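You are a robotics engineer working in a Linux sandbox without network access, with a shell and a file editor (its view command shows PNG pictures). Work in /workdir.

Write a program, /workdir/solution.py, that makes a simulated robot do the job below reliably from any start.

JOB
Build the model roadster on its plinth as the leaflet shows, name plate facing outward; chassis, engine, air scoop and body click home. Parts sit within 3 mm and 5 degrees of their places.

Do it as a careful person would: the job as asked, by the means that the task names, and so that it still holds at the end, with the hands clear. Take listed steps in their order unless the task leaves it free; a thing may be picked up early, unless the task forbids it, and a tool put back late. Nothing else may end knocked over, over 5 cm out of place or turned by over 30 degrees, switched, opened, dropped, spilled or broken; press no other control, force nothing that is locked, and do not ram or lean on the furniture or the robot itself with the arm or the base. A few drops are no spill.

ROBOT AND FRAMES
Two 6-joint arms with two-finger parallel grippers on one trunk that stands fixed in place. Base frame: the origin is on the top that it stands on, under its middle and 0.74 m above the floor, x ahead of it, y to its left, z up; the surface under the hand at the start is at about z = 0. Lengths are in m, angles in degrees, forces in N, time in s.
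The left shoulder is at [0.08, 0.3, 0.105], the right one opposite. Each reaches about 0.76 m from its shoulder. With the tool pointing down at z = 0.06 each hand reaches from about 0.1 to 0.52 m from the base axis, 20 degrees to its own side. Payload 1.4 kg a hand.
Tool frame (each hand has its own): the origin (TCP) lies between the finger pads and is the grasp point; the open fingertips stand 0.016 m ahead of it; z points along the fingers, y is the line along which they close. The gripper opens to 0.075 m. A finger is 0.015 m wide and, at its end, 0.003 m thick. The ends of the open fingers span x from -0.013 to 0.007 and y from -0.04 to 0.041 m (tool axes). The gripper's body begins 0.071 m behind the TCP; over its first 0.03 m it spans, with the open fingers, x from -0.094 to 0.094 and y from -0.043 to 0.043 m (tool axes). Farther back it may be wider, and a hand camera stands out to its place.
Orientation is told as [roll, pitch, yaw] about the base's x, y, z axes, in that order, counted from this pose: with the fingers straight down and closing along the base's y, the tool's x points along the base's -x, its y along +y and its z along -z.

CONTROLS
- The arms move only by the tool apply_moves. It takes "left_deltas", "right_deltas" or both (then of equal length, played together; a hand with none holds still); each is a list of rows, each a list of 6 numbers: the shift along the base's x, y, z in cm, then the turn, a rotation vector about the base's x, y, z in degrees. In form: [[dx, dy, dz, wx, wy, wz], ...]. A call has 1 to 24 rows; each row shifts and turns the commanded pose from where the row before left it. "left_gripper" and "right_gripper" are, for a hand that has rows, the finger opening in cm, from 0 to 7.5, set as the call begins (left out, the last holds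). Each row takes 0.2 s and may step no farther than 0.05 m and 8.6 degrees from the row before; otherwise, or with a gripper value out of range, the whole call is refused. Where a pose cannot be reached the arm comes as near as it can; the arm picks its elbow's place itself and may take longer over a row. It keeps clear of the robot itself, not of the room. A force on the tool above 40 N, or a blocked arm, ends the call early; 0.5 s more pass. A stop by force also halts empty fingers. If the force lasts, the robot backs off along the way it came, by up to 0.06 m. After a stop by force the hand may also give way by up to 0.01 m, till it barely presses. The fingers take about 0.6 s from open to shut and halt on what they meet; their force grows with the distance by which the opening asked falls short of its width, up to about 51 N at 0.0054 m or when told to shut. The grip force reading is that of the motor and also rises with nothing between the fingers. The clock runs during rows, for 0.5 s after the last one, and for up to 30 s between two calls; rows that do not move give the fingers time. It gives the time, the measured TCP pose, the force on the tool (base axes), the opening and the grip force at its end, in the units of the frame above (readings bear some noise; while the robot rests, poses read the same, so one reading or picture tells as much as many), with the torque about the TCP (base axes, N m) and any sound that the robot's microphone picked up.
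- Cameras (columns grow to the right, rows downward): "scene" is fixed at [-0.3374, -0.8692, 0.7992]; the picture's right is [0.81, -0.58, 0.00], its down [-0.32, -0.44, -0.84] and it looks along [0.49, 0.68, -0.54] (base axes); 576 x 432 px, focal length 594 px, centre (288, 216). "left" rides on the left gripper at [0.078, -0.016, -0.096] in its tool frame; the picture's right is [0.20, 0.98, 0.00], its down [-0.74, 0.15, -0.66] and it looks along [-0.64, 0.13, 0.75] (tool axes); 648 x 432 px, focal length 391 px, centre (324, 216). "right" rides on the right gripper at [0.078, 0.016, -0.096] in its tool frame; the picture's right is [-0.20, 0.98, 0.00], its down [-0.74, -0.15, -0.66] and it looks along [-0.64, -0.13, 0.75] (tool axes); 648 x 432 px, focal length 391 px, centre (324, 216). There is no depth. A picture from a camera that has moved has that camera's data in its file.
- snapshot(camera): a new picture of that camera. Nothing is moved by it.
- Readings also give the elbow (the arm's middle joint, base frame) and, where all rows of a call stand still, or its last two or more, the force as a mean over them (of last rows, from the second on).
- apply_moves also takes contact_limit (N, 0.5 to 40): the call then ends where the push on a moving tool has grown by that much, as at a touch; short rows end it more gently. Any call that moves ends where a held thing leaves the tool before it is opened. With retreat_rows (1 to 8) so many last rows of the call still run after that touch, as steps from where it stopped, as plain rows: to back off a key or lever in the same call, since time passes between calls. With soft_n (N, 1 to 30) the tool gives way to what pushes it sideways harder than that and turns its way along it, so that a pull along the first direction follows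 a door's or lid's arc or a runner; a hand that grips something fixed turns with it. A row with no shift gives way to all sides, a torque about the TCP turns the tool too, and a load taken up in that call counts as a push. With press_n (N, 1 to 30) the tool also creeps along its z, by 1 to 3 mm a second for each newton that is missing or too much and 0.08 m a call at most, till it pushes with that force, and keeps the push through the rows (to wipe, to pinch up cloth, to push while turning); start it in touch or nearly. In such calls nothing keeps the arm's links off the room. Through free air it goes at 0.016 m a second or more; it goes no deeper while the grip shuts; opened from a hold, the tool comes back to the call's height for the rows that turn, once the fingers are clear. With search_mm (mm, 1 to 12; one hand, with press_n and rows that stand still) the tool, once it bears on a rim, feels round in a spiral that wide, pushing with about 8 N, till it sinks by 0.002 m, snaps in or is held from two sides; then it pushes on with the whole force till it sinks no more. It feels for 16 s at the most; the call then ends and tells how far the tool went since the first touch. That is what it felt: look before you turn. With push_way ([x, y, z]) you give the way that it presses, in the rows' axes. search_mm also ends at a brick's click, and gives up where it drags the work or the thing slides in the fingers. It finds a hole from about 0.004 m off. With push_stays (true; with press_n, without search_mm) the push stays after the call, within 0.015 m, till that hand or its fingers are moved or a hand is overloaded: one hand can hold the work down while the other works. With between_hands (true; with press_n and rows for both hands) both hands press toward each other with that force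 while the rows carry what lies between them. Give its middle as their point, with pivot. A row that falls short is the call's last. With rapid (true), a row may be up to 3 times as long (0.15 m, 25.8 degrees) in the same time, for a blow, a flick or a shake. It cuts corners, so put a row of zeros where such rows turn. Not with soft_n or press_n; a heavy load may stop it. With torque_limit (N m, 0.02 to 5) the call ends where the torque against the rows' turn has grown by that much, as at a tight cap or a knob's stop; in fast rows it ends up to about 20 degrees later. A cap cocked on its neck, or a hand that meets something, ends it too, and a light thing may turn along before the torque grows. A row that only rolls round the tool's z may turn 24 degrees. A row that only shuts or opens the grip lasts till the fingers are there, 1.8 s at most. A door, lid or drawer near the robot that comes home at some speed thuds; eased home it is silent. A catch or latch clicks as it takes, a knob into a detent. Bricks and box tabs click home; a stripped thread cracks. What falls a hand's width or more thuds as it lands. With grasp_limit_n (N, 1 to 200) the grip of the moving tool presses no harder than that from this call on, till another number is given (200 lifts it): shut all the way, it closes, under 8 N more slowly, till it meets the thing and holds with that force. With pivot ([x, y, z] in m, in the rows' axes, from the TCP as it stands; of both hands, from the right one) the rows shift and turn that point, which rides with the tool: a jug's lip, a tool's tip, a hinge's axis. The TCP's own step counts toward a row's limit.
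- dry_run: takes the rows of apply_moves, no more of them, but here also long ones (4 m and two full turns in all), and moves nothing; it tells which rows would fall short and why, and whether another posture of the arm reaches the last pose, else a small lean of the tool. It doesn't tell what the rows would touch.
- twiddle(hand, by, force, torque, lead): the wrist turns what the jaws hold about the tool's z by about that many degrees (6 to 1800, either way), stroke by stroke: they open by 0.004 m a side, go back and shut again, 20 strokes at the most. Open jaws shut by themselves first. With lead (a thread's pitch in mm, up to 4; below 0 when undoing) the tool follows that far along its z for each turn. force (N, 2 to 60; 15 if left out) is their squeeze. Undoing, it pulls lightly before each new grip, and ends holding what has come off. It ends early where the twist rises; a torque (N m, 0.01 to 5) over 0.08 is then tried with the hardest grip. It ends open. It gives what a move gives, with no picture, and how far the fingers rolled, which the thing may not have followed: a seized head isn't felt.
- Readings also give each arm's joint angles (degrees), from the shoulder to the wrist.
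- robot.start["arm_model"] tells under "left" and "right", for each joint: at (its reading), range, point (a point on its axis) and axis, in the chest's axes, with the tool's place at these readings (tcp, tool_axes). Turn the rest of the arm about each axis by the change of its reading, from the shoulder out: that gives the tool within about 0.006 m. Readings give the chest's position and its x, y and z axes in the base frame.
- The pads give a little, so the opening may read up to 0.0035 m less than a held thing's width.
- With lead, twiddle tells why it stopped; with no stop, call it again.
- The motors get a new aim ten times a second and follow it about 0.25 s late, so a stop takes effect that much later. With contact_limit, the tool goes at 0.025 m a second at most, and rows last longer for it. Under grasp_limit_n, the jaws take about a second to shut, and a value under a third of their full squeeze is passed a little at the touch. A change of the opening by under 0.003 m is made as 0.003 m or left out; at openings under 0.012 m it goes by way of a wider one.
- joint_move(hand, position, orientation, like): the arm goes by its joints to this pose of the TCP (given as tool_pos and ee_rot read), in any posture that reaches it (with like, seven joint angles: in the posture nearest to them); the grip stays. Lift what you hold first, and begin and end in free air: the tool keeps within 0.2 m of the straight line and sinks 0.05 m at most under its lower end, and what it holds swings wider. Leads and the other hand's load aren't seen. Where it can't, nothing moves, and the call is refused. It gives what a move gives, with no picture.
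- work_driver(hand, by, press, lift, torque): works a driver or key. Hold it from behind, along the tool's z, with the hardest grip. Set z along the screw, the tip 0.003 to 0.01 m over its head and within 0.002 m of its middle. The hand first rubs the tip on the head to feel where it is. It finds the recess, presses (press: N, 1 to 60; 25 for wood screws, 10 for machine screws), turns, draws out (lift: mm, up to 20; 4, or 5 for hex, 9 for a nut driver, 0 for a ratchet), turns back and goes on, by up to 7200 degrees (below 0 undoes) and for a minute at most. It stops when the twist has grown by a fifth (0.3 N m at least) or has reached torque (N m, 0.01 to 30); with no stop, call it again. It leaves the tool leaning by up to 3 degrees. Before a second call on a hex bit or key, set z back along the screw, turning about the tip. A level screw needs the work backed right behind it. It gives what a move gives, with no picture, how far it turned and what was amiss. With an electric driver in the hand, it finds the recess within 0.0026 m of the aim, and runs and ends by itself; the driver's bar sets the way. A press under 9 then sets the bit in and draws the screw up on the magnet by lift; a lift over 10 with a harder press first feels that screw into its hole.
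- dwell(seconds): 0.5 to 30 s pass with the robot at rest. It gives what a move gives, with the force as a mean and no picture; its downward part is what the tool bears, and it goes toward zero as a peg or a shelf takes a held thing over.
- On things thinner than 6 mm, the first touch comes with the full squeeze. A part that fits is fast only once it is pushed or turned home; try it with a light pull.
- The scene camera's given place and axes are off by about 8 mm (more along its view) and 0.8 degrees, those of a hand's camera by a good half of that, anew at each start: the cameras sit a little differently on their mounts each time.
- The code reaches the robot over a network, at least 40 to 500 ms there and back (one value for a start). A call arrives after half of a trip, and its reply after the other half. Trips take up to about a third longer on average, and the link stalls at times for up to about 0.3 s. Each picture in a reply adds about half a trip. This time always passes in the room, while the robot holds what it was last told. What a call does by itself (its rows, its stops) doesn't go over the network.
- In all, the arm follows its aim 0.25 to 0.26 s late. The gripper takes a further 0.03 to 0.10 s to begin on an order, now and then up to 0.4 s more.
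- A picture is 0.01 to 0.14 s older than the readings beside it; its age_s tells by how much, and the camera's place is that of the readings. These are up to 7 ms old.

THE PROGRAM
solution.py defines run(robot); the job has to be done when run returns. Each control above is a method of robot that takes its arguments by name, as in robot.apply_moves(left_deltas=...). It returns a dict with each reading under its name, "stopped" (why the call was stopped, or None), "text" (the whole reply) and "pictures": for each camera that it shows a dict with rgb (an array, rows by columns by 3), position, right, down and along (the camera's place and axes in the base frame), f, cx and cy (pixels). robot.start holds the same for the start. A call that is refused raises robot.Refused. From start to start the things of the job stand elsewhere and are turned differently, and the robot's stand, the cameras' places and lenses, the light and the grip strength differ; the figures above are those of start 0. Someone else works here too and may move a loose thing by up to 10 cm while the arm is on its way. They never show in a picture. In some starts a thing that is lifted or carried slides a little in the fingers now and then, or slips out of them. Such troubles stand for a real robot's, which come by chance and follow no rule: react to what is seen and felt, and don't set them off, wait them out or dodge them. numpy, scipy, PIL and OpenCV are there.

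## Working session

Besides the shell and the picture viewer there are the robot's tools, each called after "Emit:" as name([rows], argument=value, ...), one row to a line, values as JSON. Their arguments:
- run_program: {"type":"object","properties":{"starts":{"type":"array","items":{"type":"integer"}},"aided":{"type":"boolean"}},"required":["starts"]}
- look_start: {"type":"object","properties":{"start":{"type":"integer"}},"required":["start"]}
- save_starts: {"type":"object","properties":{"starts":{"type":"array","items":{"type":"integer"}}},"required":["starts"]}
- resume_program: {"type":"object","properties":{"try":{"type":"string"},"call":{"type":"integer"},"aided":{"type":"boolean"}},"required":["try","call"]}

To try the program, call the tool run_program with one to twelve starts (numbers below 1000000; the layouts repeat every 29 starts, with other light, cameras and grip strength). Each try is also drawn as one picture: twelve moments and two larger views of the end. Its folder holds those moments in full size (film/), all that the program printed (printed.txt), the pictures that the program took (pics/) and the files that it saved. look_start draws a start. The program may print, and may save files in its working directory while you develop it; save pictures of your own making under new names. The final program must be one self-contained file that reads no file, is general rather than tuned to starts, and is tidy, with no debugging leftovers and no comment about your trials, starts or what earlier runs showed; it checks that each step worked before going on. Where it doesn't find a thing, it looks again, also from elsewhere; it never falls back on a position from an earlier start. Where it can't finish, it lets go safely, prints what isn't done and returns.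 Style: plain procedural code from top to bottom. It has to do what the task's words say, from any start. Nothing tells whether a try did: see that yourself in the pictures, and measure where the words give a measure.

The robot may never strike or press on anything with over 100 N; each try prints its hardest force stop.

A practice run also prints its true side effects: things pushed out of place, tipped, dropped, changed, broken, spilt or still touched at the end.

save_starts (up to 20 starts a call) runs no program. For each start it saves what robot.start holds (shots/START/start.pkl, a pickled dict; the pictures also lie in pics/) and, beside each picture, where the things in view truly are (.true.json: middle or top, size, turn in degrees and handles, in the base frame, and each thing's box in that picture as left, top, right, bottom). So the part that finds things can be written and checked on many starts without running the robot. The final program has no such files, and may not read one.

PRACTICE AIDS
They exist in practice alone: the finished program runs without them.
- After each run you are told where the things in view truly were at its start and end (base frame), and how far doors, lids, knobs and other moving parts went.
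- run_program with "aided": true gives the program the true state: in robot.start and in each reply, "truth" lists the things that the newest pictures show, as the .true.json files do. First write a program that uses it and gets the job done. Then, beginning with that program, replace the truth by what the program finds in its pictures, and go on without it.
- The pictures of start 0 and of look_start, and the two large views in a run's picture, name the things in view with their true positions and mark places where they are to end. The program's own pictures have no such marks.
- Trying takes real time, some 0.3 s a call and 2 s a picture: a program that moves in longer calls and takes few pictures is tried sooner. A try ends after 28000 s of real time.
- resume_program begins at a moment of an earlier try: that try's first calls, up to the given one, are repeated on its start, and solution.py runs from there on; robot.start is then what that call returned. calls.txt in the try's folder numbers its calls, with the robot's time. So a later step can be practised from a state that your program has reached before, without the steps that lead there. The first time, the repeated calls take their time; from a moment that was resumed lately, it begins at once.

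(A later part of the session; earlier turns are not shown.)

```bash
cd /workdir; cat src/90_work.py
```

```text
# ---------------------------------------------------------------- taking, carrying and fitting parts

SHEET = 0.005


def turned_weights(R, weights):
    """Weights given in the axes of R, in the outer axes."""
    return block_diag(R, R) @ weights @ block_diag(R, R).T


def carried(arm):
    """Bring the pose of the part in the hand up to date, and give it."""
    arm["load"]["pose"] = tool_now(arm) @ arm["held"]
    return arm["load"]["pose"]


def see_load(arm, leg, pictures, others=()):
    """Find in pictures how the part sits in the fingers, where it may have slid or turned. Tells whether it was seen.

    A sheet that is held by its faces shows only its edge to the hand's own camera, which tells nothing.
    The air scoop's mirror images pass for edges, so it takes more to believe that it has turned.
    """
    thing, tool, alone = arm["load"], tool_now(arm), len(pictures) == 1
    if alone and leg["width"] < SHEET:
        return True
    pinch = tool @ pose(p=(0, 0, 0.016 - leg["bite"]))
    group = [(thing["model"], inv(pinch) @ tool @ arm["held"])]
    fits, swivel = [], 1.5 if alone and thing["kind"] == "air scoop" else 4
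    for slid in (0, 3, 6, 9):
        weights = turned_weights(pinch[:3, :3], belief((2, 0.4, 0.25 if alone and not slid else 1.5), (0.7, swivel, 0.7)))
        for x, tilt in ((0, 0), (-3, 0), (3, 0), (0, -10), (0, 10), (0, -20), (0, 20)):
            begin = pinch @ pose(spin(1, tilt * DEG), (x * MM, 0, slid * MM))
            T, found, _ = fit(group, begin, pictures, others, weights, None, (3, 1.5, 1), 250)
            shift, angle = apart(T, pinch)
            fits.append((found - 0.05 * (slid > 0) - 0.008 * shift / MM - 0.016 * angle / DEG / swivel, found, T))
        _, found, T = max(fits, key=lambda option: option[0])
        if found > 0.7:
            break
    note("load", thing, pictures, T @ group[0][1], found, between(pinch, T) @ block_diag(pinch[:3, :3], pinch[:3, :3]), others, tool, arm["held"], leg["bite"])
    if found > 0.4:
        arm["held"] = inv(tool) @ T @ group[0][1]
    carried(arm)
    return found > 0.4


def take(world, thing, leg):
    """Grip a part and lift it. Tells whether it is in the hand."""
    arm, grasp = leg["arm"], leg["grasp"]
    if not park(world, other_arm(world, arm)):
        return False
    if not travel(world, arm, angles_for(arm, backed(thing["pose"] @ grasp, STAND_OFF)), leg["wide"]):
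        return False
    before = thing["pose"]
    if not refit(world, [thing], snap(arm), belief((2, 2, 0.4), (0.7, 0.7, 3)), 0.35 if thing["kind"] == "air scoop" else 0.45):
        return False
    tool = like(thing["model"], thing["pose"], before) @ grasp
    near = backed(tool, 0.014)
    if not (glide(arm, near, 0.008) and settle(arm, near) and glide(arm, tool) and settle(arm, tool, MM, 2)):
        arm["failures"].append((angles_for(arm, tool), 2))
        glide(arm, backed(tool_now(arm), STAND_OFF))
        return False
    miss = between(tool, tool_now(arm))[:3]
    if miss[2] > MM and np.linalg.norm(miss) > 2 * MM:  # a finger rests on something, which it would drag along
        settle(arm, shifted(tool, miss[2] * UP), MM, 2)
    taken = inv(tool_now(arm)) @ tool
    set_fingers(arm, 0)
    set_fingers(arm, 0)
    note("gripped", arm, leg, taken)
    slip = between(np.eye(4), taken) * (1, 0, 1, 0, 1, 0)
    arm.update(load=thing, width=leg["width"], held=nudged(np.eye(4), slip) @ inv(grasp))
    for rise, step in ((0.015, 0.003), (0.02, 0.008)):
        if holding(arm):
            glide(arm, shifted(tool_now(arm), rise * UP), step)
    if not holding(arm):
        arm["failures"].append((angles_for(arm, tool), 1.5))
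        let_go(world, arm, leg["wide"])
        return False
    see_load(arm, leg, [snap(arm)])
    return True


def let_go(world, arm, opening):
    """Open the fingers where they are and draw them away."""
    thing = arm["load"]
    thing["pose"] = lowered(thing["model"], carried(arm), relief(world["things"]))[0]
    arm["load"] = None
    drive(arm, [arm["angles"] + arm["bias"]])
    set_fingers(arm, opening)
    away = tool_now(arm)
    glide(arm, backed(away, 0.015))
    glide(arm, backed(away, STAND_OFF), 0.01)


def tool_for(arm, T):
    """The tool pose that brings the part in the hand to pose T."""
    return like(arm["load"]["model"], T, carried(arm)) @ inv(arm["held"])


def bring(world, arm, T):
    """Carry the part in the hand to pose T. Tells whether it got there."""
    return holding(arm) and travel(world, arm, angles_for(arm, T @ inv(arm["held"]))) and holding(arm)


def take_in(world, leg, step, in_doubt):
    """Find the part in the hand and what it goes on anew, in doubt from two sides. Tells whether both were seen."""
    arm, site = leg["arm"], site_of(world, step)
    picture = snap(arm)
    seen = see_load(arm, leg, [picture])
    carried(arm)
    if not refit_site(world, step, picture):
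        return False
    side = (in_doubt or not seen or leg["width"] < SHEET) and side_view(world, arm["load"], site)
    return bool(side) and see_load(arm, leg, [picture, side], bodies(site) + hand_of(arm)) or seen


def hover(world, leg, step, offset, in_doubt=False):
    """Hold the part so many mm off its place and look again. Tells whether it got there and all was seen."""
    arm = leg["arm"]
    there = settle(arm, tool_for(arm, place_for(world["things"], step) @ pose(p=np.multiply(offset, MM))), 1.5 * MM, 2)
    return there and holding(arm) and take_in(world, leg, step, in_doubt)


def shortfall(arm, goal):
    """The step from its goal to where the part in the hand is."""
    return between(goal, like(arm["load"]["model"], carried(arm), goal))


def thread(world, leg, step, stops):
    """Take the part in the hand down past its neighbours from stop to stop. Tells whether it got down without catching."""
    arm = leg["arm"]
    for k, stop in enumerate(stops):
        if not hover(world, leg, step, stop):
            return False
        aim = place_for(world["things"], step) @ pose(p=np.multiply(stop, MM))
        if k > 0 and shortfall(arm, aim)[2] > 3 * MM:
            note("CAUGHT")
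            return False
        if k + 1 < len(stops):
            settle(arm, tool_for(arm, aim), MM, 2)
    return True


def bear_down(arm, goal, force, sway=0, rock=0):
    """Press the part in the hand down in the bearing of its goal, swaying it by so many mm or rocking it by so many degrees.

    Gives its height over the goal, which counts as endless where it has slid off to one side.
    """
    model, here = arm["load"]["model"], carried(arm)
    goal_here = like(model, goal, here)
    here = pose(goal_here[:3, :3], np.r_[(goal_here if sway else here)[:2, 3], here[2, 3]])
    twist, hinge = min(sway * MM / model["radius"] / 4, 2.5 * DEG), unit(tool_now(arm)[:3, 1] * (1, 1, 0))
    moves = [np.r_[sway * MM * np.cos(a), sway * MM * np.sin(a), 0, rock * DEG * np.cos(a) * hinge + twist * np.sin(2 * a) * UP]
             for a in np.arange(11 if sway or rock else 0) * 45 * DEG + CHANCE.uniform(0, 2 * np.pi)]
    push(arm, [nudged(here, move) @ inv(arm["held"]) for move in moves + [np.zeros(6)]], force, here[:3, 3])
    miss = shortfall(arm, goal)
    note("down", arm, miss, force, sway + rock * 100)
    return miss[2] if np.hypot(*miss[:2]) < 5 * MM else np.inf


def learn_from_touch(arm, rise):
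    """A touch tells the part's height better than the camera does: move it so much higher along the line of sight."""
    ray = unit(middle_of(arm["load"]) - (tool_now(arm) @ arm["mount"])[:3, 3])
    arm["held"] = inv(tool_now(arm)) @ shifted(carried(arm), ray * rise / min(ray[2], -0.6))


def feel_in(arm, goal, depth, sure):
    """Lower the part in the hand and work it round until it has sunk into its socket. Gives its height over the goal."""
    high = first = bear_down(arm, goal, 3)
    if 0.6 * depth < high < depth + 0.004:
        learn_from_touch(arm, 0.7 * (depth - 0.5 * MM - high))
        first = shortfall(arm, goal)[2]
    for force, sway in ((3, 5), (2, 7), (2.5, 10)):
        sunk = high < sure or high < min(first - 0.003, 0.5 * depth)
        if holding(arm) and high < depth + 0.004 and not (sunk or arm["clicked"]):
            high = bear_down(arm, goal, force, sway)
    return high


def click_home(arm, goal, pushes):
    """Press the part in the hand down harder and harder, by (force, degrees of rocking), until it clicks and stays so."""
    for force, rock in pushes:
        if arm["clicked"] or not holding(arm) or bear_down(arm, goal, force, 0, rock) == np.inf:
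            break
        for eased in (0.55 * force, 0.2 * force) if arm["clicked"] else ():
            bear_down(arm, goal, eased)


def insert(world, leg, step, attempt):
    """Lower the part in the hand into its place and push it home. Tells whether it went home.

    By a steeply slanted hand a part is only set in; its click waits for the next grasp.
    """
    arm, goal, depth = leg["arm"], place_for(world["things"], step), step[3] * MM
    clicks = step[4] and (apart(leg["origin"], goal)[0] < 0.01 or tool_now(arm)[2, 2] < -np.cos(35 * DEG))
    deep = max(0.5 * depth + 0.6 * MM * step[4], 2.4 * MM)
    aim = shifted(goal, 0.8 * MM * np.sqrt(max(attempt - 1, 0)) * spin(2, attempt * 137 * DEG)[0])
    settle(arm, tool_for(arm, shifted(aim, (depth + 2.5 * MM) * UP)), 0.7 * MM)
    note("hover", shortfall(arm, goal))
    glide(arm, tool_for(arm, aim), 0.002)
    high = feel_in(arm, aim, depth, deep if step[4] else 1.6 * MM)
    home = holding(arm) and high < deep
    if clicks and home:
        rock = min(4, 1.5 * MM / arm["load"]["model"]["radius"] / DEG)
        click_home(arm, goal, ((7, 0), (12, 0), (17, 0), (22, 0), (22, rock), (27, 0), (32, rock)))
    elif clicks:
        click_home(arm, goal, ((9, 0), (17, 0)) if attempt % 3 == 2 and high < depth + 0.004 else ())
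    elif home:
        bear_down(arm, goal, 6)
        if (leg["width"] < SHEET or high > 1.6 * MM) and bear_down(arm, goal, 1) < deep and take_in(world, leg, step, True):
            goal = place_for(world["things"], step)
            home = bear_down(arm, goal, 6) < deep
    bear_down(arm, goal, 1)
    return arm["clicked"] or home and not clicks


def work_in(world, leg, step):
    """Insert the part in the hand, looking again after each miss. Tells whether it went home."""
    arm = leg["arm"]
    arm["clicked"] = False
    for attempt in range(8):
        if not hover(world, leg, step, (0, 0, step[3] + 5), attempt > 0):
            return False
        if insert(world, leg, step, attempt):
            return True
        high = shortfall(arm, place_for(world["things"], step))[2]
        glide(arm, shifted(tool_now(arm), max((step[3] + 5) * MM - high, 0.005) * UP))
    return False


def ways_out(world, leg, places):
    """These poses and then, for as long as the part is still in the hand, lay-bys that it can be put down at."""
    yield from places
    arm, grasp = leg["arm"], inv(leg["arm"]["held"])
    spots = lay_bys(world, arm["load"])
    costs = reach_costs(arm, spots @ grasp)
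    for k in np.argsort(costs)[:20]:
        if holding(arm) and costs[k] + stance(world, arm, arm["load"], spots[k], grasp, leg["width"], False)[0] < np.inf:
            yield spots[k]


def lay_down(world, leg, places):
    """Put the part in the hand down in the first of these poses that it can be brought to or, in a rack, be fitted into."""
    arm, thing = leg["arm"], leg["arm"]["load"]
    for T in ways_out(world, leg, places):
        racks = [rack for rack in RACKS if rack[0] == thing["kind"] and sits(world, dict(thing, pose=T), rack, 3)]
        if not bring(world, arm, shifted(T, 0.025 * UP)):
            continue
        if not racks:
            see_load(arm, leg, [snap(arm)])
            settle(arm, tool_for(arm, shifted(T, 0.01 * UP)))
            glide(arm, tool_for(arm, shifted(T, -0.0015 * UP)), 0.003)
        if not racks or work_in(world, leg, racks[0]):
            break
    park(world, other_arm(world, arm))
    let_go(world, arm, leg["wide"])


def sits(world, thing, step, share=1.0):
    """Whether a part lies within this share of the play that its place allows."""
    off, angle = gap_between(thing["model"], thing["pose"], place_for(world["things"], step))
    return off < 2.5 * MM * share and angle < 4.4 * DEG * share


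def in_place(world, thing, step, picture):
    """Whether a part sits in its place, going by this picture and in doubt by two more."""
    model, plinth, views = thing["model"], world["plinth"], []
    while picture:
        refit_site(world, step, picture)
        views.append((picture, inv(plinth["pose"]) @ picture["pose"]))
        goal, pictures = place_for(world["things"], step), [dict(view, pose=plinth["pose"] @ L) for view, L in views]
        begins = [goal, shifted(goal, (step[3] - 1) * MM * UP)]
        begins += [goal @ pose(spin(axis, tilt * DEG), 0.002 * UP) for axis in (0, 1) for tilt in both(7)]
        fits = [fit([(model, np.eye(4))], T, pictures, bodies(car_of(world), [thing]), belief(2, 4), None, (3, 1.5, 1), 300)
                for T in begins]
        thing["pose"], found, _ = max(fits, key=lambda option: option[1] + 0.04 * (option is fits[0]))
        note("check", world, thing, pictures, goal, [f[1] for f in fits])
        if found > 0.5 and sits(world, thing, step, (0.75, 0.85, 1)[len(views) - 1]):
            return True
        picture = len(views) < 3 and look_at(world, thing, pictures)
    return False


def mount(world, thing, leg, step):
    """Fit the part in the hand to the car. Tells whether it sits in its place."""
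    arm, (kind, _, place, depth, clicks) = leg["arm"], step
    aside = {"seat": (0, 4 * np.sign(place[1])), "body": (-4, 0)}.get(kind)
    stops = [(*aside, high) for high in (46, 30, depth + 6)] if aside else [(0, 0, depth + 20)]
    if bring(world, arm, shifted(leg["target"], place_for(world["things"], step)[:3, :3] @ stops[0] * MM)):
        home = any(thread(world, leg, step, stops) for _ in range(3)) and work_in(world, leg, step)
        park(world, other_arm(world, arm))
        if home:
            let_go(world, arm, leg["loose"])
            return arm["clicked"] if clicks else in_place(world, thing, step, snap(arm))
        if holding(arm):
            arm["failures"].append((arm["angles"], 2))
            glide(arm, shifted(tool_now(arm), (stops[0][2] * MM - shortfall(arm, place_for(world["things"], step))[2]) * UP))
    lay_down(world, leg, [leg["origin"]])
    survey_again(world)
    return False


def locate(world, step):
    """A loose part for this step, looked at from near by; None if there is none to be seen."""
    for round_ in range(5):
        if round_:
            survey_again(world)
        loose = [thing for thing in world["things"] if thing["kind"] == step[0] and not thing["built"]]
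        for thing in sorted(loose, key=lambda thing: apart(thing["pose"], place_for(world["things"], step))[0]):
            if inspect(world, thing):
                world["in_vain"] = []
                return thing
            world["in_vain"].append(middle_of(thing))
    return None


def work_on(world, thing, step):
    """Carry a part to its place, or to a lay-by on the way there. Tells whether it now sits in its place."""
    if not step[4] and sits(world, thing, step):
        return True
    place = place_for(world["things"], step)
    if step[4] and gap_between(thing["model"], thing["pose"], place)[0] < 3.5 * MM:  # so low it can only stand in its socket
        thing["pose"] = place
    goals = place @ thing["model"]["alike"]
    leg = plan(world, thing, goals, True) or plan(world, thing, goals, True)
    leg = leg or plan(world, thing, tipping_poses(world, thing), False)
    note("plan", thing, leg)
    if leg is None:
        survey_again(world)
    elif take(world, thing, leg):
        if leg["final"]:
            return mount(world, thing, leg, step)
        lay_down(world, leg, [leg["target"], leg["origin"]])
    return False


def steps_left(world):
    return [step for step in STEPS if all(thing["built"] != step for thing in world["things"])]


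def check_car(world):
    """Look again at the parts that merely sit on the car; any that is seen to have come off is loose again."""
    for thing in car_of(world)[1:]:
        step = thing["built"]
        picture = not step[4] and "axle" not in step[0] and look_at(world, thing)
        if picture and in_place(world, thing, step, picture):
            thing["pose"] = place_for(world["things"], step)
        elif picture:
            thing["built"] = None
            note("OFF", step[0])


def build_car(world):
    """Take the leaflet's steps in their order, for as long as the next one can be done."""
    tries = dict.fromkeys(STEPS, 0)
    while steps_left(world):
        step = steps_left(world)[0]
        tries[step] += 1
        thing = locate(world, step) if tries[step] <= 16 else None
        if thing is None:
            break
        if work_on(world, thing, step):
            thing.update(pose=place_for(world["things"], step), built=step)
            note("DONE", step[0])
            for arm in world["arms"]:
                arm["failures"] = []
        if [left[0] for left in steps_left(world)[:1]] in ([], ["body"]):
            check_car(world)


def run(robot):
    world = first_survey(robot)
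    if world is None:
        print("Nothing done: the plinth and the parts boards were not found.")
        return
    build_car(world)
    for arm in world["arms"]:
        park(world, arm)
    left = [step[0] for step in steps_left(world)]
    print("Not done: " + ", ".join(left) if left else "The roadster is built.")
```

```bash
cd /workdir; cat src/20_parts.py src/80_look.py
```

```text
# ---------------------------------------------------------------- the kit (x forward, z up, origin under the socket)

LEAN = 27 * DEG


def plinth_shape():
    pieces = [(block(both(114.3), (-74.3, 59.3), (0, 14)), "slate", "sharp"),
              (block(both(30), both(18.7), (14, 38), 2), "slate", "sharp"),
              (block(both(31.9), around(-66, 5.85), (14, 22)), "slate", "sharp"),
              (block(both(27.3), around(-66, 2.2), (14, 22)), "any", "hole")]
    return pieces + [(block(around(x, 1.65), around(y, 8.2), (14, 16.3)), "slate", "sharp")
                     for x in (-70.9, -45.3, 54.3, 77.9) for y in both(38.5)]


def axle_shape(radius, width):
    pieces = [(lathe([(-32, 3), (32, 3)], 1, sides=12), "chrome", "smooth")]
    for s in (-1, 1):
        tyre = [(32, radius - 1.5), (33.5, radius), (30.5 + width, radius), (32 + width, radius - 1.5)]
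        hub = [(31.9, 0.625 * radius), (32.1 + width, 0.625 * radius)]
        pieces += [(lathe([(s * y, r) for y, r in tyre], 1, sides=24), "black", "smooth"),
                   (lathe([(s * y, r) for y, r in hub], 1, sides=20), "any", "sharp")]
    return pieces


def chassis_shape():
    boxes = [block(both(87.8), both(24.9), (9.6, 13.9)), block((-49.7, -6.3), both(23.75), (13.9, 19), 1.5),
             block(around(46, 9), both(5), (13.9, 21), 1.2), block(around(77.1, 2.05), both(8.9), (13.9, 21.8), 1.2)]
    for s in (-1, 1):
        boxes += [block(x, around(22 * s, 2.9), (0, 9.6)) for x in ((-87.8, -66.6), (-57.4, 57.4), (66.6, 87.8))]
        boxes += [block(around(-30, 5), around(11.5 * s, 3.5), (19, 25), 1.2)]
    return [(box, "red", "sharp") for box in boxes]


def engine_shape():
    pieces = [(block(both(15.85), both(12), (0, 16.8)), "orange", "sharp"),
              (block(both(6), both(3), (16.8, 22), 0.9), "orange", "sharp"),
              (lathe([(15.85, 5.1), (19.1, 5.1)], 0, (0, 0, 8.65), 12), "chrome", "sharp")]
    for s in (-1, 1):
        cover = block(both(13.7), both(2.7), both(1.75)) @ spin(0, -34 * s * DEG).T + (0, 13.6 * s, 14.25)
        pieces += [(cover, "chrome", "sharp"), (lathe([(-15.5, 1.4), (8.5, 1.4)], 0, (0, 16.7 * s, 3.3), 8), "any", "smooth")]
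    return pieces


def radiator_shape():
    lamps = [lathe([(-0.7, 2.2), (4, 4.6), (5.6, 4.6)], 0, (0, y, 13.9), 12) for y in both(19.4)]
    return [(cushion(both(5.35), both(15), (0, 30), 2.7), "teal", "smooth"),
            (block((4.85, 6), both(11.25), (2.7, 27.3)), "grille", "sharp"),
            (block(both(2.4), both(9.2), (0, 8)), "any", "hole")] + [(lamp, "any", "smooth") for lamp in lamps]


def scoop_shape():
    dots = [lathe([(10.4, 2.45), (11.25, 2.45)], 0, (0, y, 10.5), 12) for y in both(3.1)]
    return [(cushion(both(10.9), both(6.9), (0, 15), 1.8), "chrome", "smooth"),
            (block(both(10.39), both(6.39), (0.51, 14.49)), "chrome", "sharp"),
            (block(both(6.3), both(3.3), (0, 5.5)), "any", "hole")] + [(dot, "red", "sharp") for dot in dots]


def seat_shape():
    return [(cushion((-10.3, 10.2), both(10), (0, 9.9), 2.4), "brown", "smooth"),
            (cushion((-16.7, -9.7), both(9.8), (0, 32), 2.4), "brown", "smooth")]


def body_shape():
    sections = ((-61.2, 23.2, 13.3), (-58.2, 26, 19.4), (-51.4, 28.8, 26), (24.3, 28.8, 26), (36.5, 27.2, 26), (50.3, 21, 26))
    shoulder = [(5 * np.cos(a) - 5, 5 * np.sin(a) - 5) for a in np.radians([0, 30, 60, 90])]
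    shell = [(x, s * (y + dy), h) for x, y, z in sections for s in (-1, 1)
             for dy, h in [(0, 0)] + [(dy, z + dz) for dy, dz in shoulder]]
    return [(np.array(shell, float), "teal", "smooth"), (block(both(22.1), both(24.1), (0, 26)), "any", "hole"),
            (block(around(29.6, 2.2), both(15.3), (17, 26)), "any", "hole"),
            (lathe([(26, 2.9), (33.2, 2.9), (34.2, 1.9)], 2, (-39.3, 0, 0), 12), "any", "sharp")]


def spare_shape():
    return [(lathe([(0, 13.5), (1.2, 15), (6.8, 15), (8, 13.5)], 2, sides=24), "black", "smooth"),
            (lathe([(-0.1, 9.4), (8.1, 9.4)], 2, sides=20), "cream", "sharp"),
            (lathe([(-0.15, 3.1), (8.15, 3.1)], 2, sides=12), "any", "hole")]


def windscreen_shape():
    return [(block(both(1.9), both(24), (10, 28)), "chrome", "sharp"),
            (block(both(1.9), both(22.4), (11.6, 26.4)), "any", "hole"),
            (block(both(1.9), both(15), (0, 10)), "chrome", "sharp")]


def plate_shape():
    return [(block(both(27), both(2), (0.6, 26)), "gold", "sharp")]


def chassis_board_shape():
    rails = [block(around(x, half), around(5 + s * gap, 1.5), (6, 8.5))
             for x, half, gap in ((-64, 41, 12), (60, 47, 13)) for s in (-1, 1)]
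    return [(box, "wood", "sharp") for box in [block(both(120), both(110), (0, 6))] + rails]


def coach_board_shape():
    rails = [block(around(x, half), around(78.3 + s * 4.6, 1.9), (6, 13)) for x, half in ((-55.3, 17), (50, 20)) for s in (-1, 1)]
    stand = lathe([(6, 4), (10.3, 4)], 2, (65, 5, 0), 8)
    return [(box, "wood", "sharp") for box in [block(both(110), both(110), (0, 6))] + rails] + [(stand, "wood", "smooth")]


def leaflet_shape():
    sheet = block((0, 1), both(210), (0, 297)) @ spin(1, LEAN).T
    return [(np.vstack([sheet, block((192, 193), both(210), (0, 1))]), "paper", "sharp")]


# Sections of a finger from its tip back: z, x of the near and the far edge, and the thickness at each.
FINGER = ((16, 5.3, -3.8, 2.8, 2.9), (14, 6.3, -6, 3.4, 2.1), (6, 7, -14.6, 4.5, 2.7), (-6, 6.8, -25, 6.7, 4.7),
          (-14, 7.2, -32, 8.5, 6.8), (-24, 7.1, -42, 13, 10.2), (-34, 7.1, -53.7, 17.1, 13.7),
          (-44, 7.3, -72.7, 21.2, 16.6), (-52, 6.5, -93, 25.1, 18.9), (-70, 6.5, -93, 25.1, 18.9))


def finger_shape(s):
    rings = [np.array([(near, 0.035 * (16 - z), z), (far, 0.035 * (16 - z), z), (near, a, z), (far, b, z)]) * (1, s, 1)
             for z, near, far, a, b in FINGER]
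    return [(np.vstack(pair), "black", "smooth") for pair in zip(rings, rings[1:])]


def resting_ways(model):
    """Turns that lay the model on each of the faces it can rest on, the upright one first."""
    planes = facets(model["corners"])[0]
    reach = model["corners"] - model["weight"]
    ways = [np.eye(3)]
    for normal in planes[:, :3]:
        R = Rotation.align_vectors([-UP], [normal])[0].as_matrix()
        tipped = spin(2, np.arange(12) * 30 * DEG) @ (np.sin(11 * DEG), 0, -np.cos(11 * DEG)) @ R
        steady = (reach @ tipped.T).max(0).min() > (reach @ normal).max()
        if steady and all((model["alike"][:, :3, :3] @ normal @ -way[2]).max() < 0.95 for way in ways):
            ways.append(R)
    return np.array(ways)


def kit_item(shape, spacing=1.0, half_turns=(), round_axis=None):
    """Model of a thing. It looks the same after half a turn about the given axes, and after any about its round axis."""
    model = build(shape, spacing)
    turns = np.array([np.eye(3)] + [spin(axis, np.pi) for axis in half_turns])
    if round_axis is not None:
        turns = (turns[:, None] @ spin(round_axis, np.arange(24) * 15 * DEG)).reshape(-1, 3, 3)
    model["alike"] = pose(turns, model["middle"] - turns @ model["middle"])
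    model["round"], model["weight"] = round_axis, model["spot"].mean(0)
    model["feet"] = np.vstack([model["corners"][:: 1 + len(model["corners"]) // 100], model["spot"][:120]])
    model["rests"] = resting_ways(model)
    return model


KIT = {"plinth": kit_item(plinth_shape(), 2), "leaflet": kit_item(leaflet_shape(), 5),
       "chassis board": kit_item(chassis_board_shape(), 3), "coach board": kit_item(coach_board_shape(), 3),
       "chassis": kit_item(chassis_shape(), 1.3), "body": kit_item(body_shape(), 1.2),
       "rear axle": kit_item(axle_shape(19, 14), 1, [2], 1), "front axle": kit_item(axle_shape(16, 8), 1, [2], 1),
       "engine": kit_item(engine_shape(), 0.8), "radiator": kit_item(radiator_shape(), 0.8),
       "name plate": kit_item(plate_shape()), "spare wheel": kit_item(spare_shape(), 0.8, [0], 2),
       "seat": kit_item(seat_shape(), 0.8), "windscreen": kit_item(windscreen_shape(), 1, [2]),
       "air scoop": kit_item(scoop_shape(), 0.6)}
FINGERS = {s: build(finger_shape(s), 1.5) for s in (-1, 1)}
PALM = build([(block((-94, 12), both(43), (-170, -71)), "black", "sharp")], 10)
FLOORS = ("chassis board", "coach board", "plinth")

# Where the fingers take each part: the point between them, the axis along which they close, the width there,
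# how far their tips reach beyond that point, and a cost.
GRIPS = {"rear axle": [((0, 0, 0), 0, 6, 6, 0)], "front axle": [((0, 0, 0), 0, 6, 6, 0)],
         "chassis": [((0, 0, 8), 1, 49.8, 5, 0), ((0, 0, 10), 1, 49.8, 3.5, 1),
                     ((22, 0, 8), 1, 49.8, 5, 1.5), ((-22, 0, 9), 1, 49.8, 5, 1.5)],
         "engine": [((0, 0, 12), 1, 35.6, 5.5, 0), ((1.6, 0, 10), 0, 35, 4, 0.5)],
         "radiator": [((0.3, 0, 21), 0, 11.4, 6, 0), ((0, 0, 24.5), 1, 30, 3.5, 0.7), ((0, 0, 15), 2, 30, 3, 2),
                      ((0, 0, 23.5), 1, 30, 1, 2.5), ((0, 7, 15), 2, 30, 3, 3), ((0, -7, 15), 2, 30, 3, 3),
                      ((0, 0, 15), 2, 30, -1, 5)],
         "air scoop": [((0, 0, 9), 1, 13.8, 3.7, 0), ((0.2, 0, 9), 0, 22.2, 3.7, 0.5), ((0, 0, 7.5), 2, 15, 4, 1)],
         "seat": [((-13.2, 0, 22), 0, 7, 6, 0), ((-13.2, 0, 24), 1, 19.6, 5, 1), ((-13.2, 0, 27), 1, 19.6, 2, 1.5),
                  ((0, 0, 6), 1, 20, 3.5, 0.7), ((3, 0, 5), 2, 9.9, 4, 1)],
         "body": [((-4, 0, 14), 1, 57.6, 6, 0), ((8, 0, 15), 1, 57.6, 5, 0.7)],
         "spare wheel": [((0, 0, 5.5), 1, 30, 3, 0), ((0, 0, 6), 1, 30, 1.5, 1.5)],
         "windscreen": [((0, 0, 21), 0, 3.8, 6, 0), ((0, 0, 21), 1, 48, 4, 1.5), ((0, 0, 26), 1, 48, 0, 3),
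                        ((0, 0, 23), 1, 48, -1, 4), ((0, 0, 23), 1, 48, -2.5, 5)],
         "name plate": [((0, 0, 18), 1, 4, 6, 0), ((0, 0, 18), 0, 54, 4, 1.5), ((0, 0, 23), 0, 54, 0, 3),
                        ((0, 0, 20), 0, 54, -1, 4), ((0, 0, 20), 0, 54, -2.5, 5)]}

# The leaflet's steps: the part, the floor that it goes on, its place and turn there, the depth of its socket,
# and whether it clicks. The racks on the coach board are told in the same way.
STEPS = (("rear axle", "plinth", (-58, 0, 33, 0), 3, False), ("front axle", "plinth", (66, 0, 30, 0), 3, False),
         ("chassis", "plinth", (4, 0, 28.4, 0), 10, True), ("engine", "plinth", (50, 0, 42.3, 0), 7, True),
         ("radiator", "plinth", (81.1, 0, 42.3, 0), 7.5, False), ("air scoop", "plinth", (50, 0, 59.1, 0), 5, True),
         ("seat", "plinth", (-26, 11.5, 47.4, 0), 6, False), ("seat", "plinth", (-26, -11.5, 47.4, 0), 6, False),
         ("body", "plinth", (-24, 0, 42.3, 0), 5, True), ("spare wheel", "plinth", (-63.3, 0, 68.3, 0), 7, False),
         ("windscreen", "plinth", (5.6, 0, 59.3, 0), 8.5, False), ("name plate", "plinth", (0, -66, 13.4, 0), 8.5, False))
RACKS = (("spare wheel", "coach board", (65, 5, 10.5, 0), 5.5, False),
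         ("windscreen", "coach board", (-55.5, 78.3, 6, -90), 7, False),
         ("name plate", "coach board", (49.7, 78.3, 5.5, 0), 7, False),
         ("name plate", "coach board", (49.7, 78.3, 5.5, 180), 7, False))


# ---------------------------------------------------------------- looking

SURVEY = ((40, 5, 15, -20, -50, 95), (10, -5, 35, -30, -55, 75), (-10, -10, 20, -15, 0, 80), (-35, 25, -20, -10, -10, 75),
          (-60, 0, 10, -25, 0, 100), (-60, -15, 15, -10, 5, 40), (-20, -15, 40, -20, 40, -85), (25, 5, 5, -15, -5, -110))
BY_SIZE = ("chassis", "body", "rear axle", "front axle", "engine", "radiator", "name plate", "spare wheel", "seat",
           "windscreen", "air scoop")
POSTURES = np.array([spin(2, yaw * DEG) @ spin(1, a * DEG) @ spin(0, b * DEG) @ DOWNWARD
                     for yaw in range(0, 360, 15) for a in (-45, -30, -15, 0, 15, 30) for b in (-40, -20, 0, 20, 40)])


def sweep(arm, spread):
    """Pictures of the table from the survey's postures, off by up to so many degrees. They also tell about the camera."""
    pictures = []
    for degrees in SURVEY:
        drive(arm, [mirrored(arm, degrees + CHANCE.uniform(-spread, spread, 6))] * 2)
        pictures.append(snap(arm))
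    drive(arm, [mirrored(arm, PARK)] * 2)
    find_mount(arm, pictures)
    find_grey(arm, pictures)
    return pictures


def first_survey(robot):
    """Look over the whole table with both hands, and learn the arms' errors and where everything lies; None if that fails."""
    arms = [new_arm(robot, hand) for hand in SIDES]
    for arm in arms:
        drive(arm, [mirrored(arm, (0, 0, 10, -15, 0, 0)), mirrored(arm, PARK)], 0.075)
    for spread in (0, 3, 3):
        pictures = [picture for arm in arms for picture in sweep(arm, spread)]
        floors = find_floors(arms, pictures, 1) or find_floors(arms, pictures, -1)
        if floors:
            world = {"arms": arms, "things": floors + [find_leaflet(pictures, floors)], "plinth": floors[2], "in_vain": []}
            spot_parts(world, pictures)
            return world
    return None


def spot_parts(world, pictures):
    """Forget the loose parts and find them anew, the large ones first. For the part wanted next any guess is taken."""
    earlier = world["things"]
    world["things"] = [thing for thing in earlier if thing["built"] or thing["kind"] not in GRIPS]
    left = [step[0] for step in steps_left(world)]
    for kind in sorted(left, key=BY_SIZE.index):
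        wanted = kind == left[0] and all(thing["built"] or thing["kind"] != kind for thing in world["things"])
        last_seen = [middle_of(thing) for thing in earlier if thing["kind"] == kind and not thing["built"]]
        worth, T = spot_part(kind, pictures, world["things"], last_seen, world["in_vain"] if wanted else [])
        if worth > (-0.5 if wanted else 0.15):
            world["things"].append(new_thing(kind, T))
    note("survey", world)


def survey_again(world):
    """Look over the whole table once more, from slightly other places, for whatever has been moved."""
    pictures = []
    for arm, other in zip(world["arms"], world["arms"][::-1]):
        park(world, other)
        for degrees in SURVEY:
            if travel(world, arm, mirrored(arm, degrees + CHANCE.uniform(-4, 4, 6)), 0.075):
                pictures.append(snap(arm))
    if not pictures:
        return
    views, flat = [backdrop(picture, []) for picture in pictures], relief([])
    for floor in world["things"][:len(FLOORS)]:
        things = car_of(world) if floor is world["plinth"] else [floor]
        group, slab = [(thing["model"], inv(floor["pose"]) @ thing["pose"]) for thing in things], slab_of(floor["kind"])
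        poses = [pose(spin(2, heading(floor["pose"]) + a * DEG), p) for p in likely_places(slab, views, flat, 4)
                 for a in (-20, 0, 20) if np.linalg.norm(p - floor["pose"][:3, 3]) < 0.16]
        poses = climb(slab, np.array(poses + [floor["pose"]]), views, flat, np.geomspace(0.02, 0.001, 12), 2, 0, 500)
        fits = [fit(group, T, pictures, (), belief((8, 8, 0.3), (0.1, 0.1, 3)), None, (6, 3, 1.5), 150)
                for T in (floor["pose"], poses[0])]
        T = fits[int(fits[1][1] > fits[0][1] + 0.05)][0]
        for thing, (_, L) in zip(things, group):
            thing["pose"] = T @ L
    spot_parts(world, pictures)


def middle_of(thing):
    return carry(thing["pose"], thing["model"]["middle"])


def look_at(world, thing, earlier=()):
    """A picture of a thing from near by, from another side than the earlier ones; None if there is no such place.

    A thing in one hand is looked at by the other, from low down and across the fingers.
    """
    point, distance = middle_of(thing), 0.165 + 0.9 * thing["model"]["radius"]
    holder = next((arm for arm in world["arms"] if arm["load"] is thing), None)
    others = nearby(bodies(world["things"], [thing]) + (hand_of(holder) if holder else []), point, 0.1)
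    probes = carry(thing["pose"], thing["model"]["spot"][:16]) + (0 if holder else 0.004 * UP)
    options = []
    for arm in [other_arm(world, holder)] if holder else world["arms"]:
        ray = arm["mount"][:3, :3] @ unit([0, -0.22, 1])
        to_eye = -POSTURES @ ray
        bearing = ((np.arcsin(to_eye[:, 2]) - (28 if holder else 48) * DEG) / (20 * DEG)) ** 2
        for picture in earlier:
            bearing += 4 * np.exp((to_eye @ unit(picture["pose"][:3, 3] - point) - 1) / 0.3)
        if holder:
            across = np.abs(to_eye @ tool_now(holder)[:3, 1])
            bearing += np.where(across > 0.3, 6 * (1 - across), np.inf)
        for reach in distance + np.array([0.05, 0.1, 0.15] if holder else [0, 0.07]):
            angles = angles_for(arm, pose(POSTURES, point - POSTURES @ (arm["mount"][:3, 3] + ray * reach)))
            swing = np.abs(np.nan_to_num(angles) - arm["angles"]).max(1)
            costs = bearing + posture_costs(arm, angles) / 3 + 20 * (reach - distance) + 0.3 * swing
            options += [(costs[k], arm, angles[k], point + to_eye[k] * reach) for k in np.flatnonzero(np.isfinite(costs))]
    tries = 0
    for _, arm, angles, eye in sorted(options, key=lambda option: option[0])[:400]:
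        hidden = np.any([hidden_by(model, T, probes, eye) for model, T in others] + [np.zeros(len(probes))], 0)
        if hidden.mean() > (0.7 if holder else 0.4) or tool_at(arm, angles)[2, 3] < 0.065:
            continue
        if room(world, arm, angles[None], 0.075, bodies(world["things"]), holder is not None)[0] < 0.015:
            continue
        if (holder or park(world, other_arm(world, arm))) and travel(world, arm, angles, 0.075, 0):
            return snap(arm)
        tries += 1
        if tries == 4:
            break
    return None


def examine(thing, pictures, others):
    """The poses in which a part may lie, going by pictures from near by, as (merit, whole views, pose), best first."""
    model, point = thing["model"], middle_of(thing)
    views, scene = [backdrop(picture, others) for picture in pictures], scenery(others, point, model["radius"])
    found = judged(model, [thing["pose"]], views, scene, 1)
    for _ in range(3):
        found += guesses(thing["kind"], point, views, others, scene, 4, True)
        found.sort(key=lambda guess: -guess[0])
        found += propped(model, [thing["pose"], found[0][2]], views, scene)
        worth, _, T = max(found, key=lambda guess: guess[0])
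        if worth > 1:
            break
        point = carry(T, model["middle"])
    for _ in range(2):
        for view in views:
            seen = fit([(model, np.eye(4))], T, [view], scene["others"], belief(1, 0.05), None, (3, 1.5), 200)[0]
            view["pose"] = shifted(view["pose"], T[:3, 3] - seen[:3, 3])
        T = judged(model, [T], views, scene, 1)[0][2]
    rivals = [guess[2] for guess in sorted(found, key=lambda guess: -guess[0])]
    found = judged(model, [T, *mistakable(model, T), *rivals], views, scene, 12)
    note("inspect", thing, views, found, pictures)
    return found


def inspect(world, thing):
    """Look at a loose part from several sides until it is clear how it lies. Tells whether it is there."""
    pictures = []
    for count, least in ((3, 0.3), (5, 0.4)):
        while len(pictures) < count and (picture := look_at(world, thing, pictures)):
            pictures.append(picture)
        found = examine(thing, pictures, [other for other in world["things"] if other is not thing]) if pictures else []
        if not found or found[0][0] < least:
            return False
        worth, _, thing["pose"] = found[0]
        rivals = [guess[0] for guess in found if gap_between(thing["model"], guess[2], thing["pose"])[1] > 30 * DEG]
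        if worth > 0.75 and max(rivals, default=0) < worth - 0.08:
            break
    return True


def car_of(world):
    return [world["plinth"]] + [thing for thing in world["things"] if thing["built"]]


def site_of(world, step):
    """The things that a step's part goes on."""
    return car_of(world) if step[1] == "plinth" else [world["things"][FLOORS.index(step[1])]]


def laid_on(world, things, picture, weights):
    """Lay things that belong together on a picture. Gives the pose of the first, and the share of their edges that was found."""
    T = things[0]["pose"]
    group = [(thing["model"], inv(T) @ thing["pose"]) for thing in things]
    others = bodies([thing for thing in world["things"] if "board" not in thing["kind"]], things)
    others = nearby(others + hand_of(other_arm(world, picture["arm"])), T[:3, 3], things[0]["model"]["radius"] + 0.05)
    begins = [shifted(T, (x * MM, y * MM, 0)) for x, y in ((0, 0), (3, 0), (-3, 0), (0, 3), (0, -3))]
    fits = [fit(group, begin, [picture], others, weights, T, (4, 2, 1), 150) for begin in begins]
    fitted = max(fits, key=lambda option: option[1] - 0.005 * apart(option[0], T)[0] / MM)[0]
    fitted, found, _ = fit(group, fitted, [picture], others, weights, T, (1.5, 1), 400)
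    note("refit", things, picture, fitted, found, others)
    return fitted, found


def refit(world, things, picture, weights, least):
    """Move things that belong together to where a picture shows them. Tells whether the least share of their edges was found."""
    T, found = laid_on(world, things, picture, weights)
    move = T @ inv(things[0]["pose"])
    for thing in things if found > least else ():
        thing["pose"] = move @ thing["pose"]
    return found > least


def refit_site(world, step, picture):
    return refit(world, site_of(world, step), picture, belief((3, 3, 1), (0.5, 0.5, 1.5)), 0.38)


def side_view(world, thing, site):
    """A picture by the other hand of the part that one holds over a site, its place told by that site; or None."""
    picture = look_at(world, thing)
    T, found = laid_on(world, site, picture, belief(4, 1.5)) if picture else (None, 0)
    return dict(picture, pose=site[0]["pose"] @ inv(T) @ picture["pose"]) if found > 0.45 else None
```

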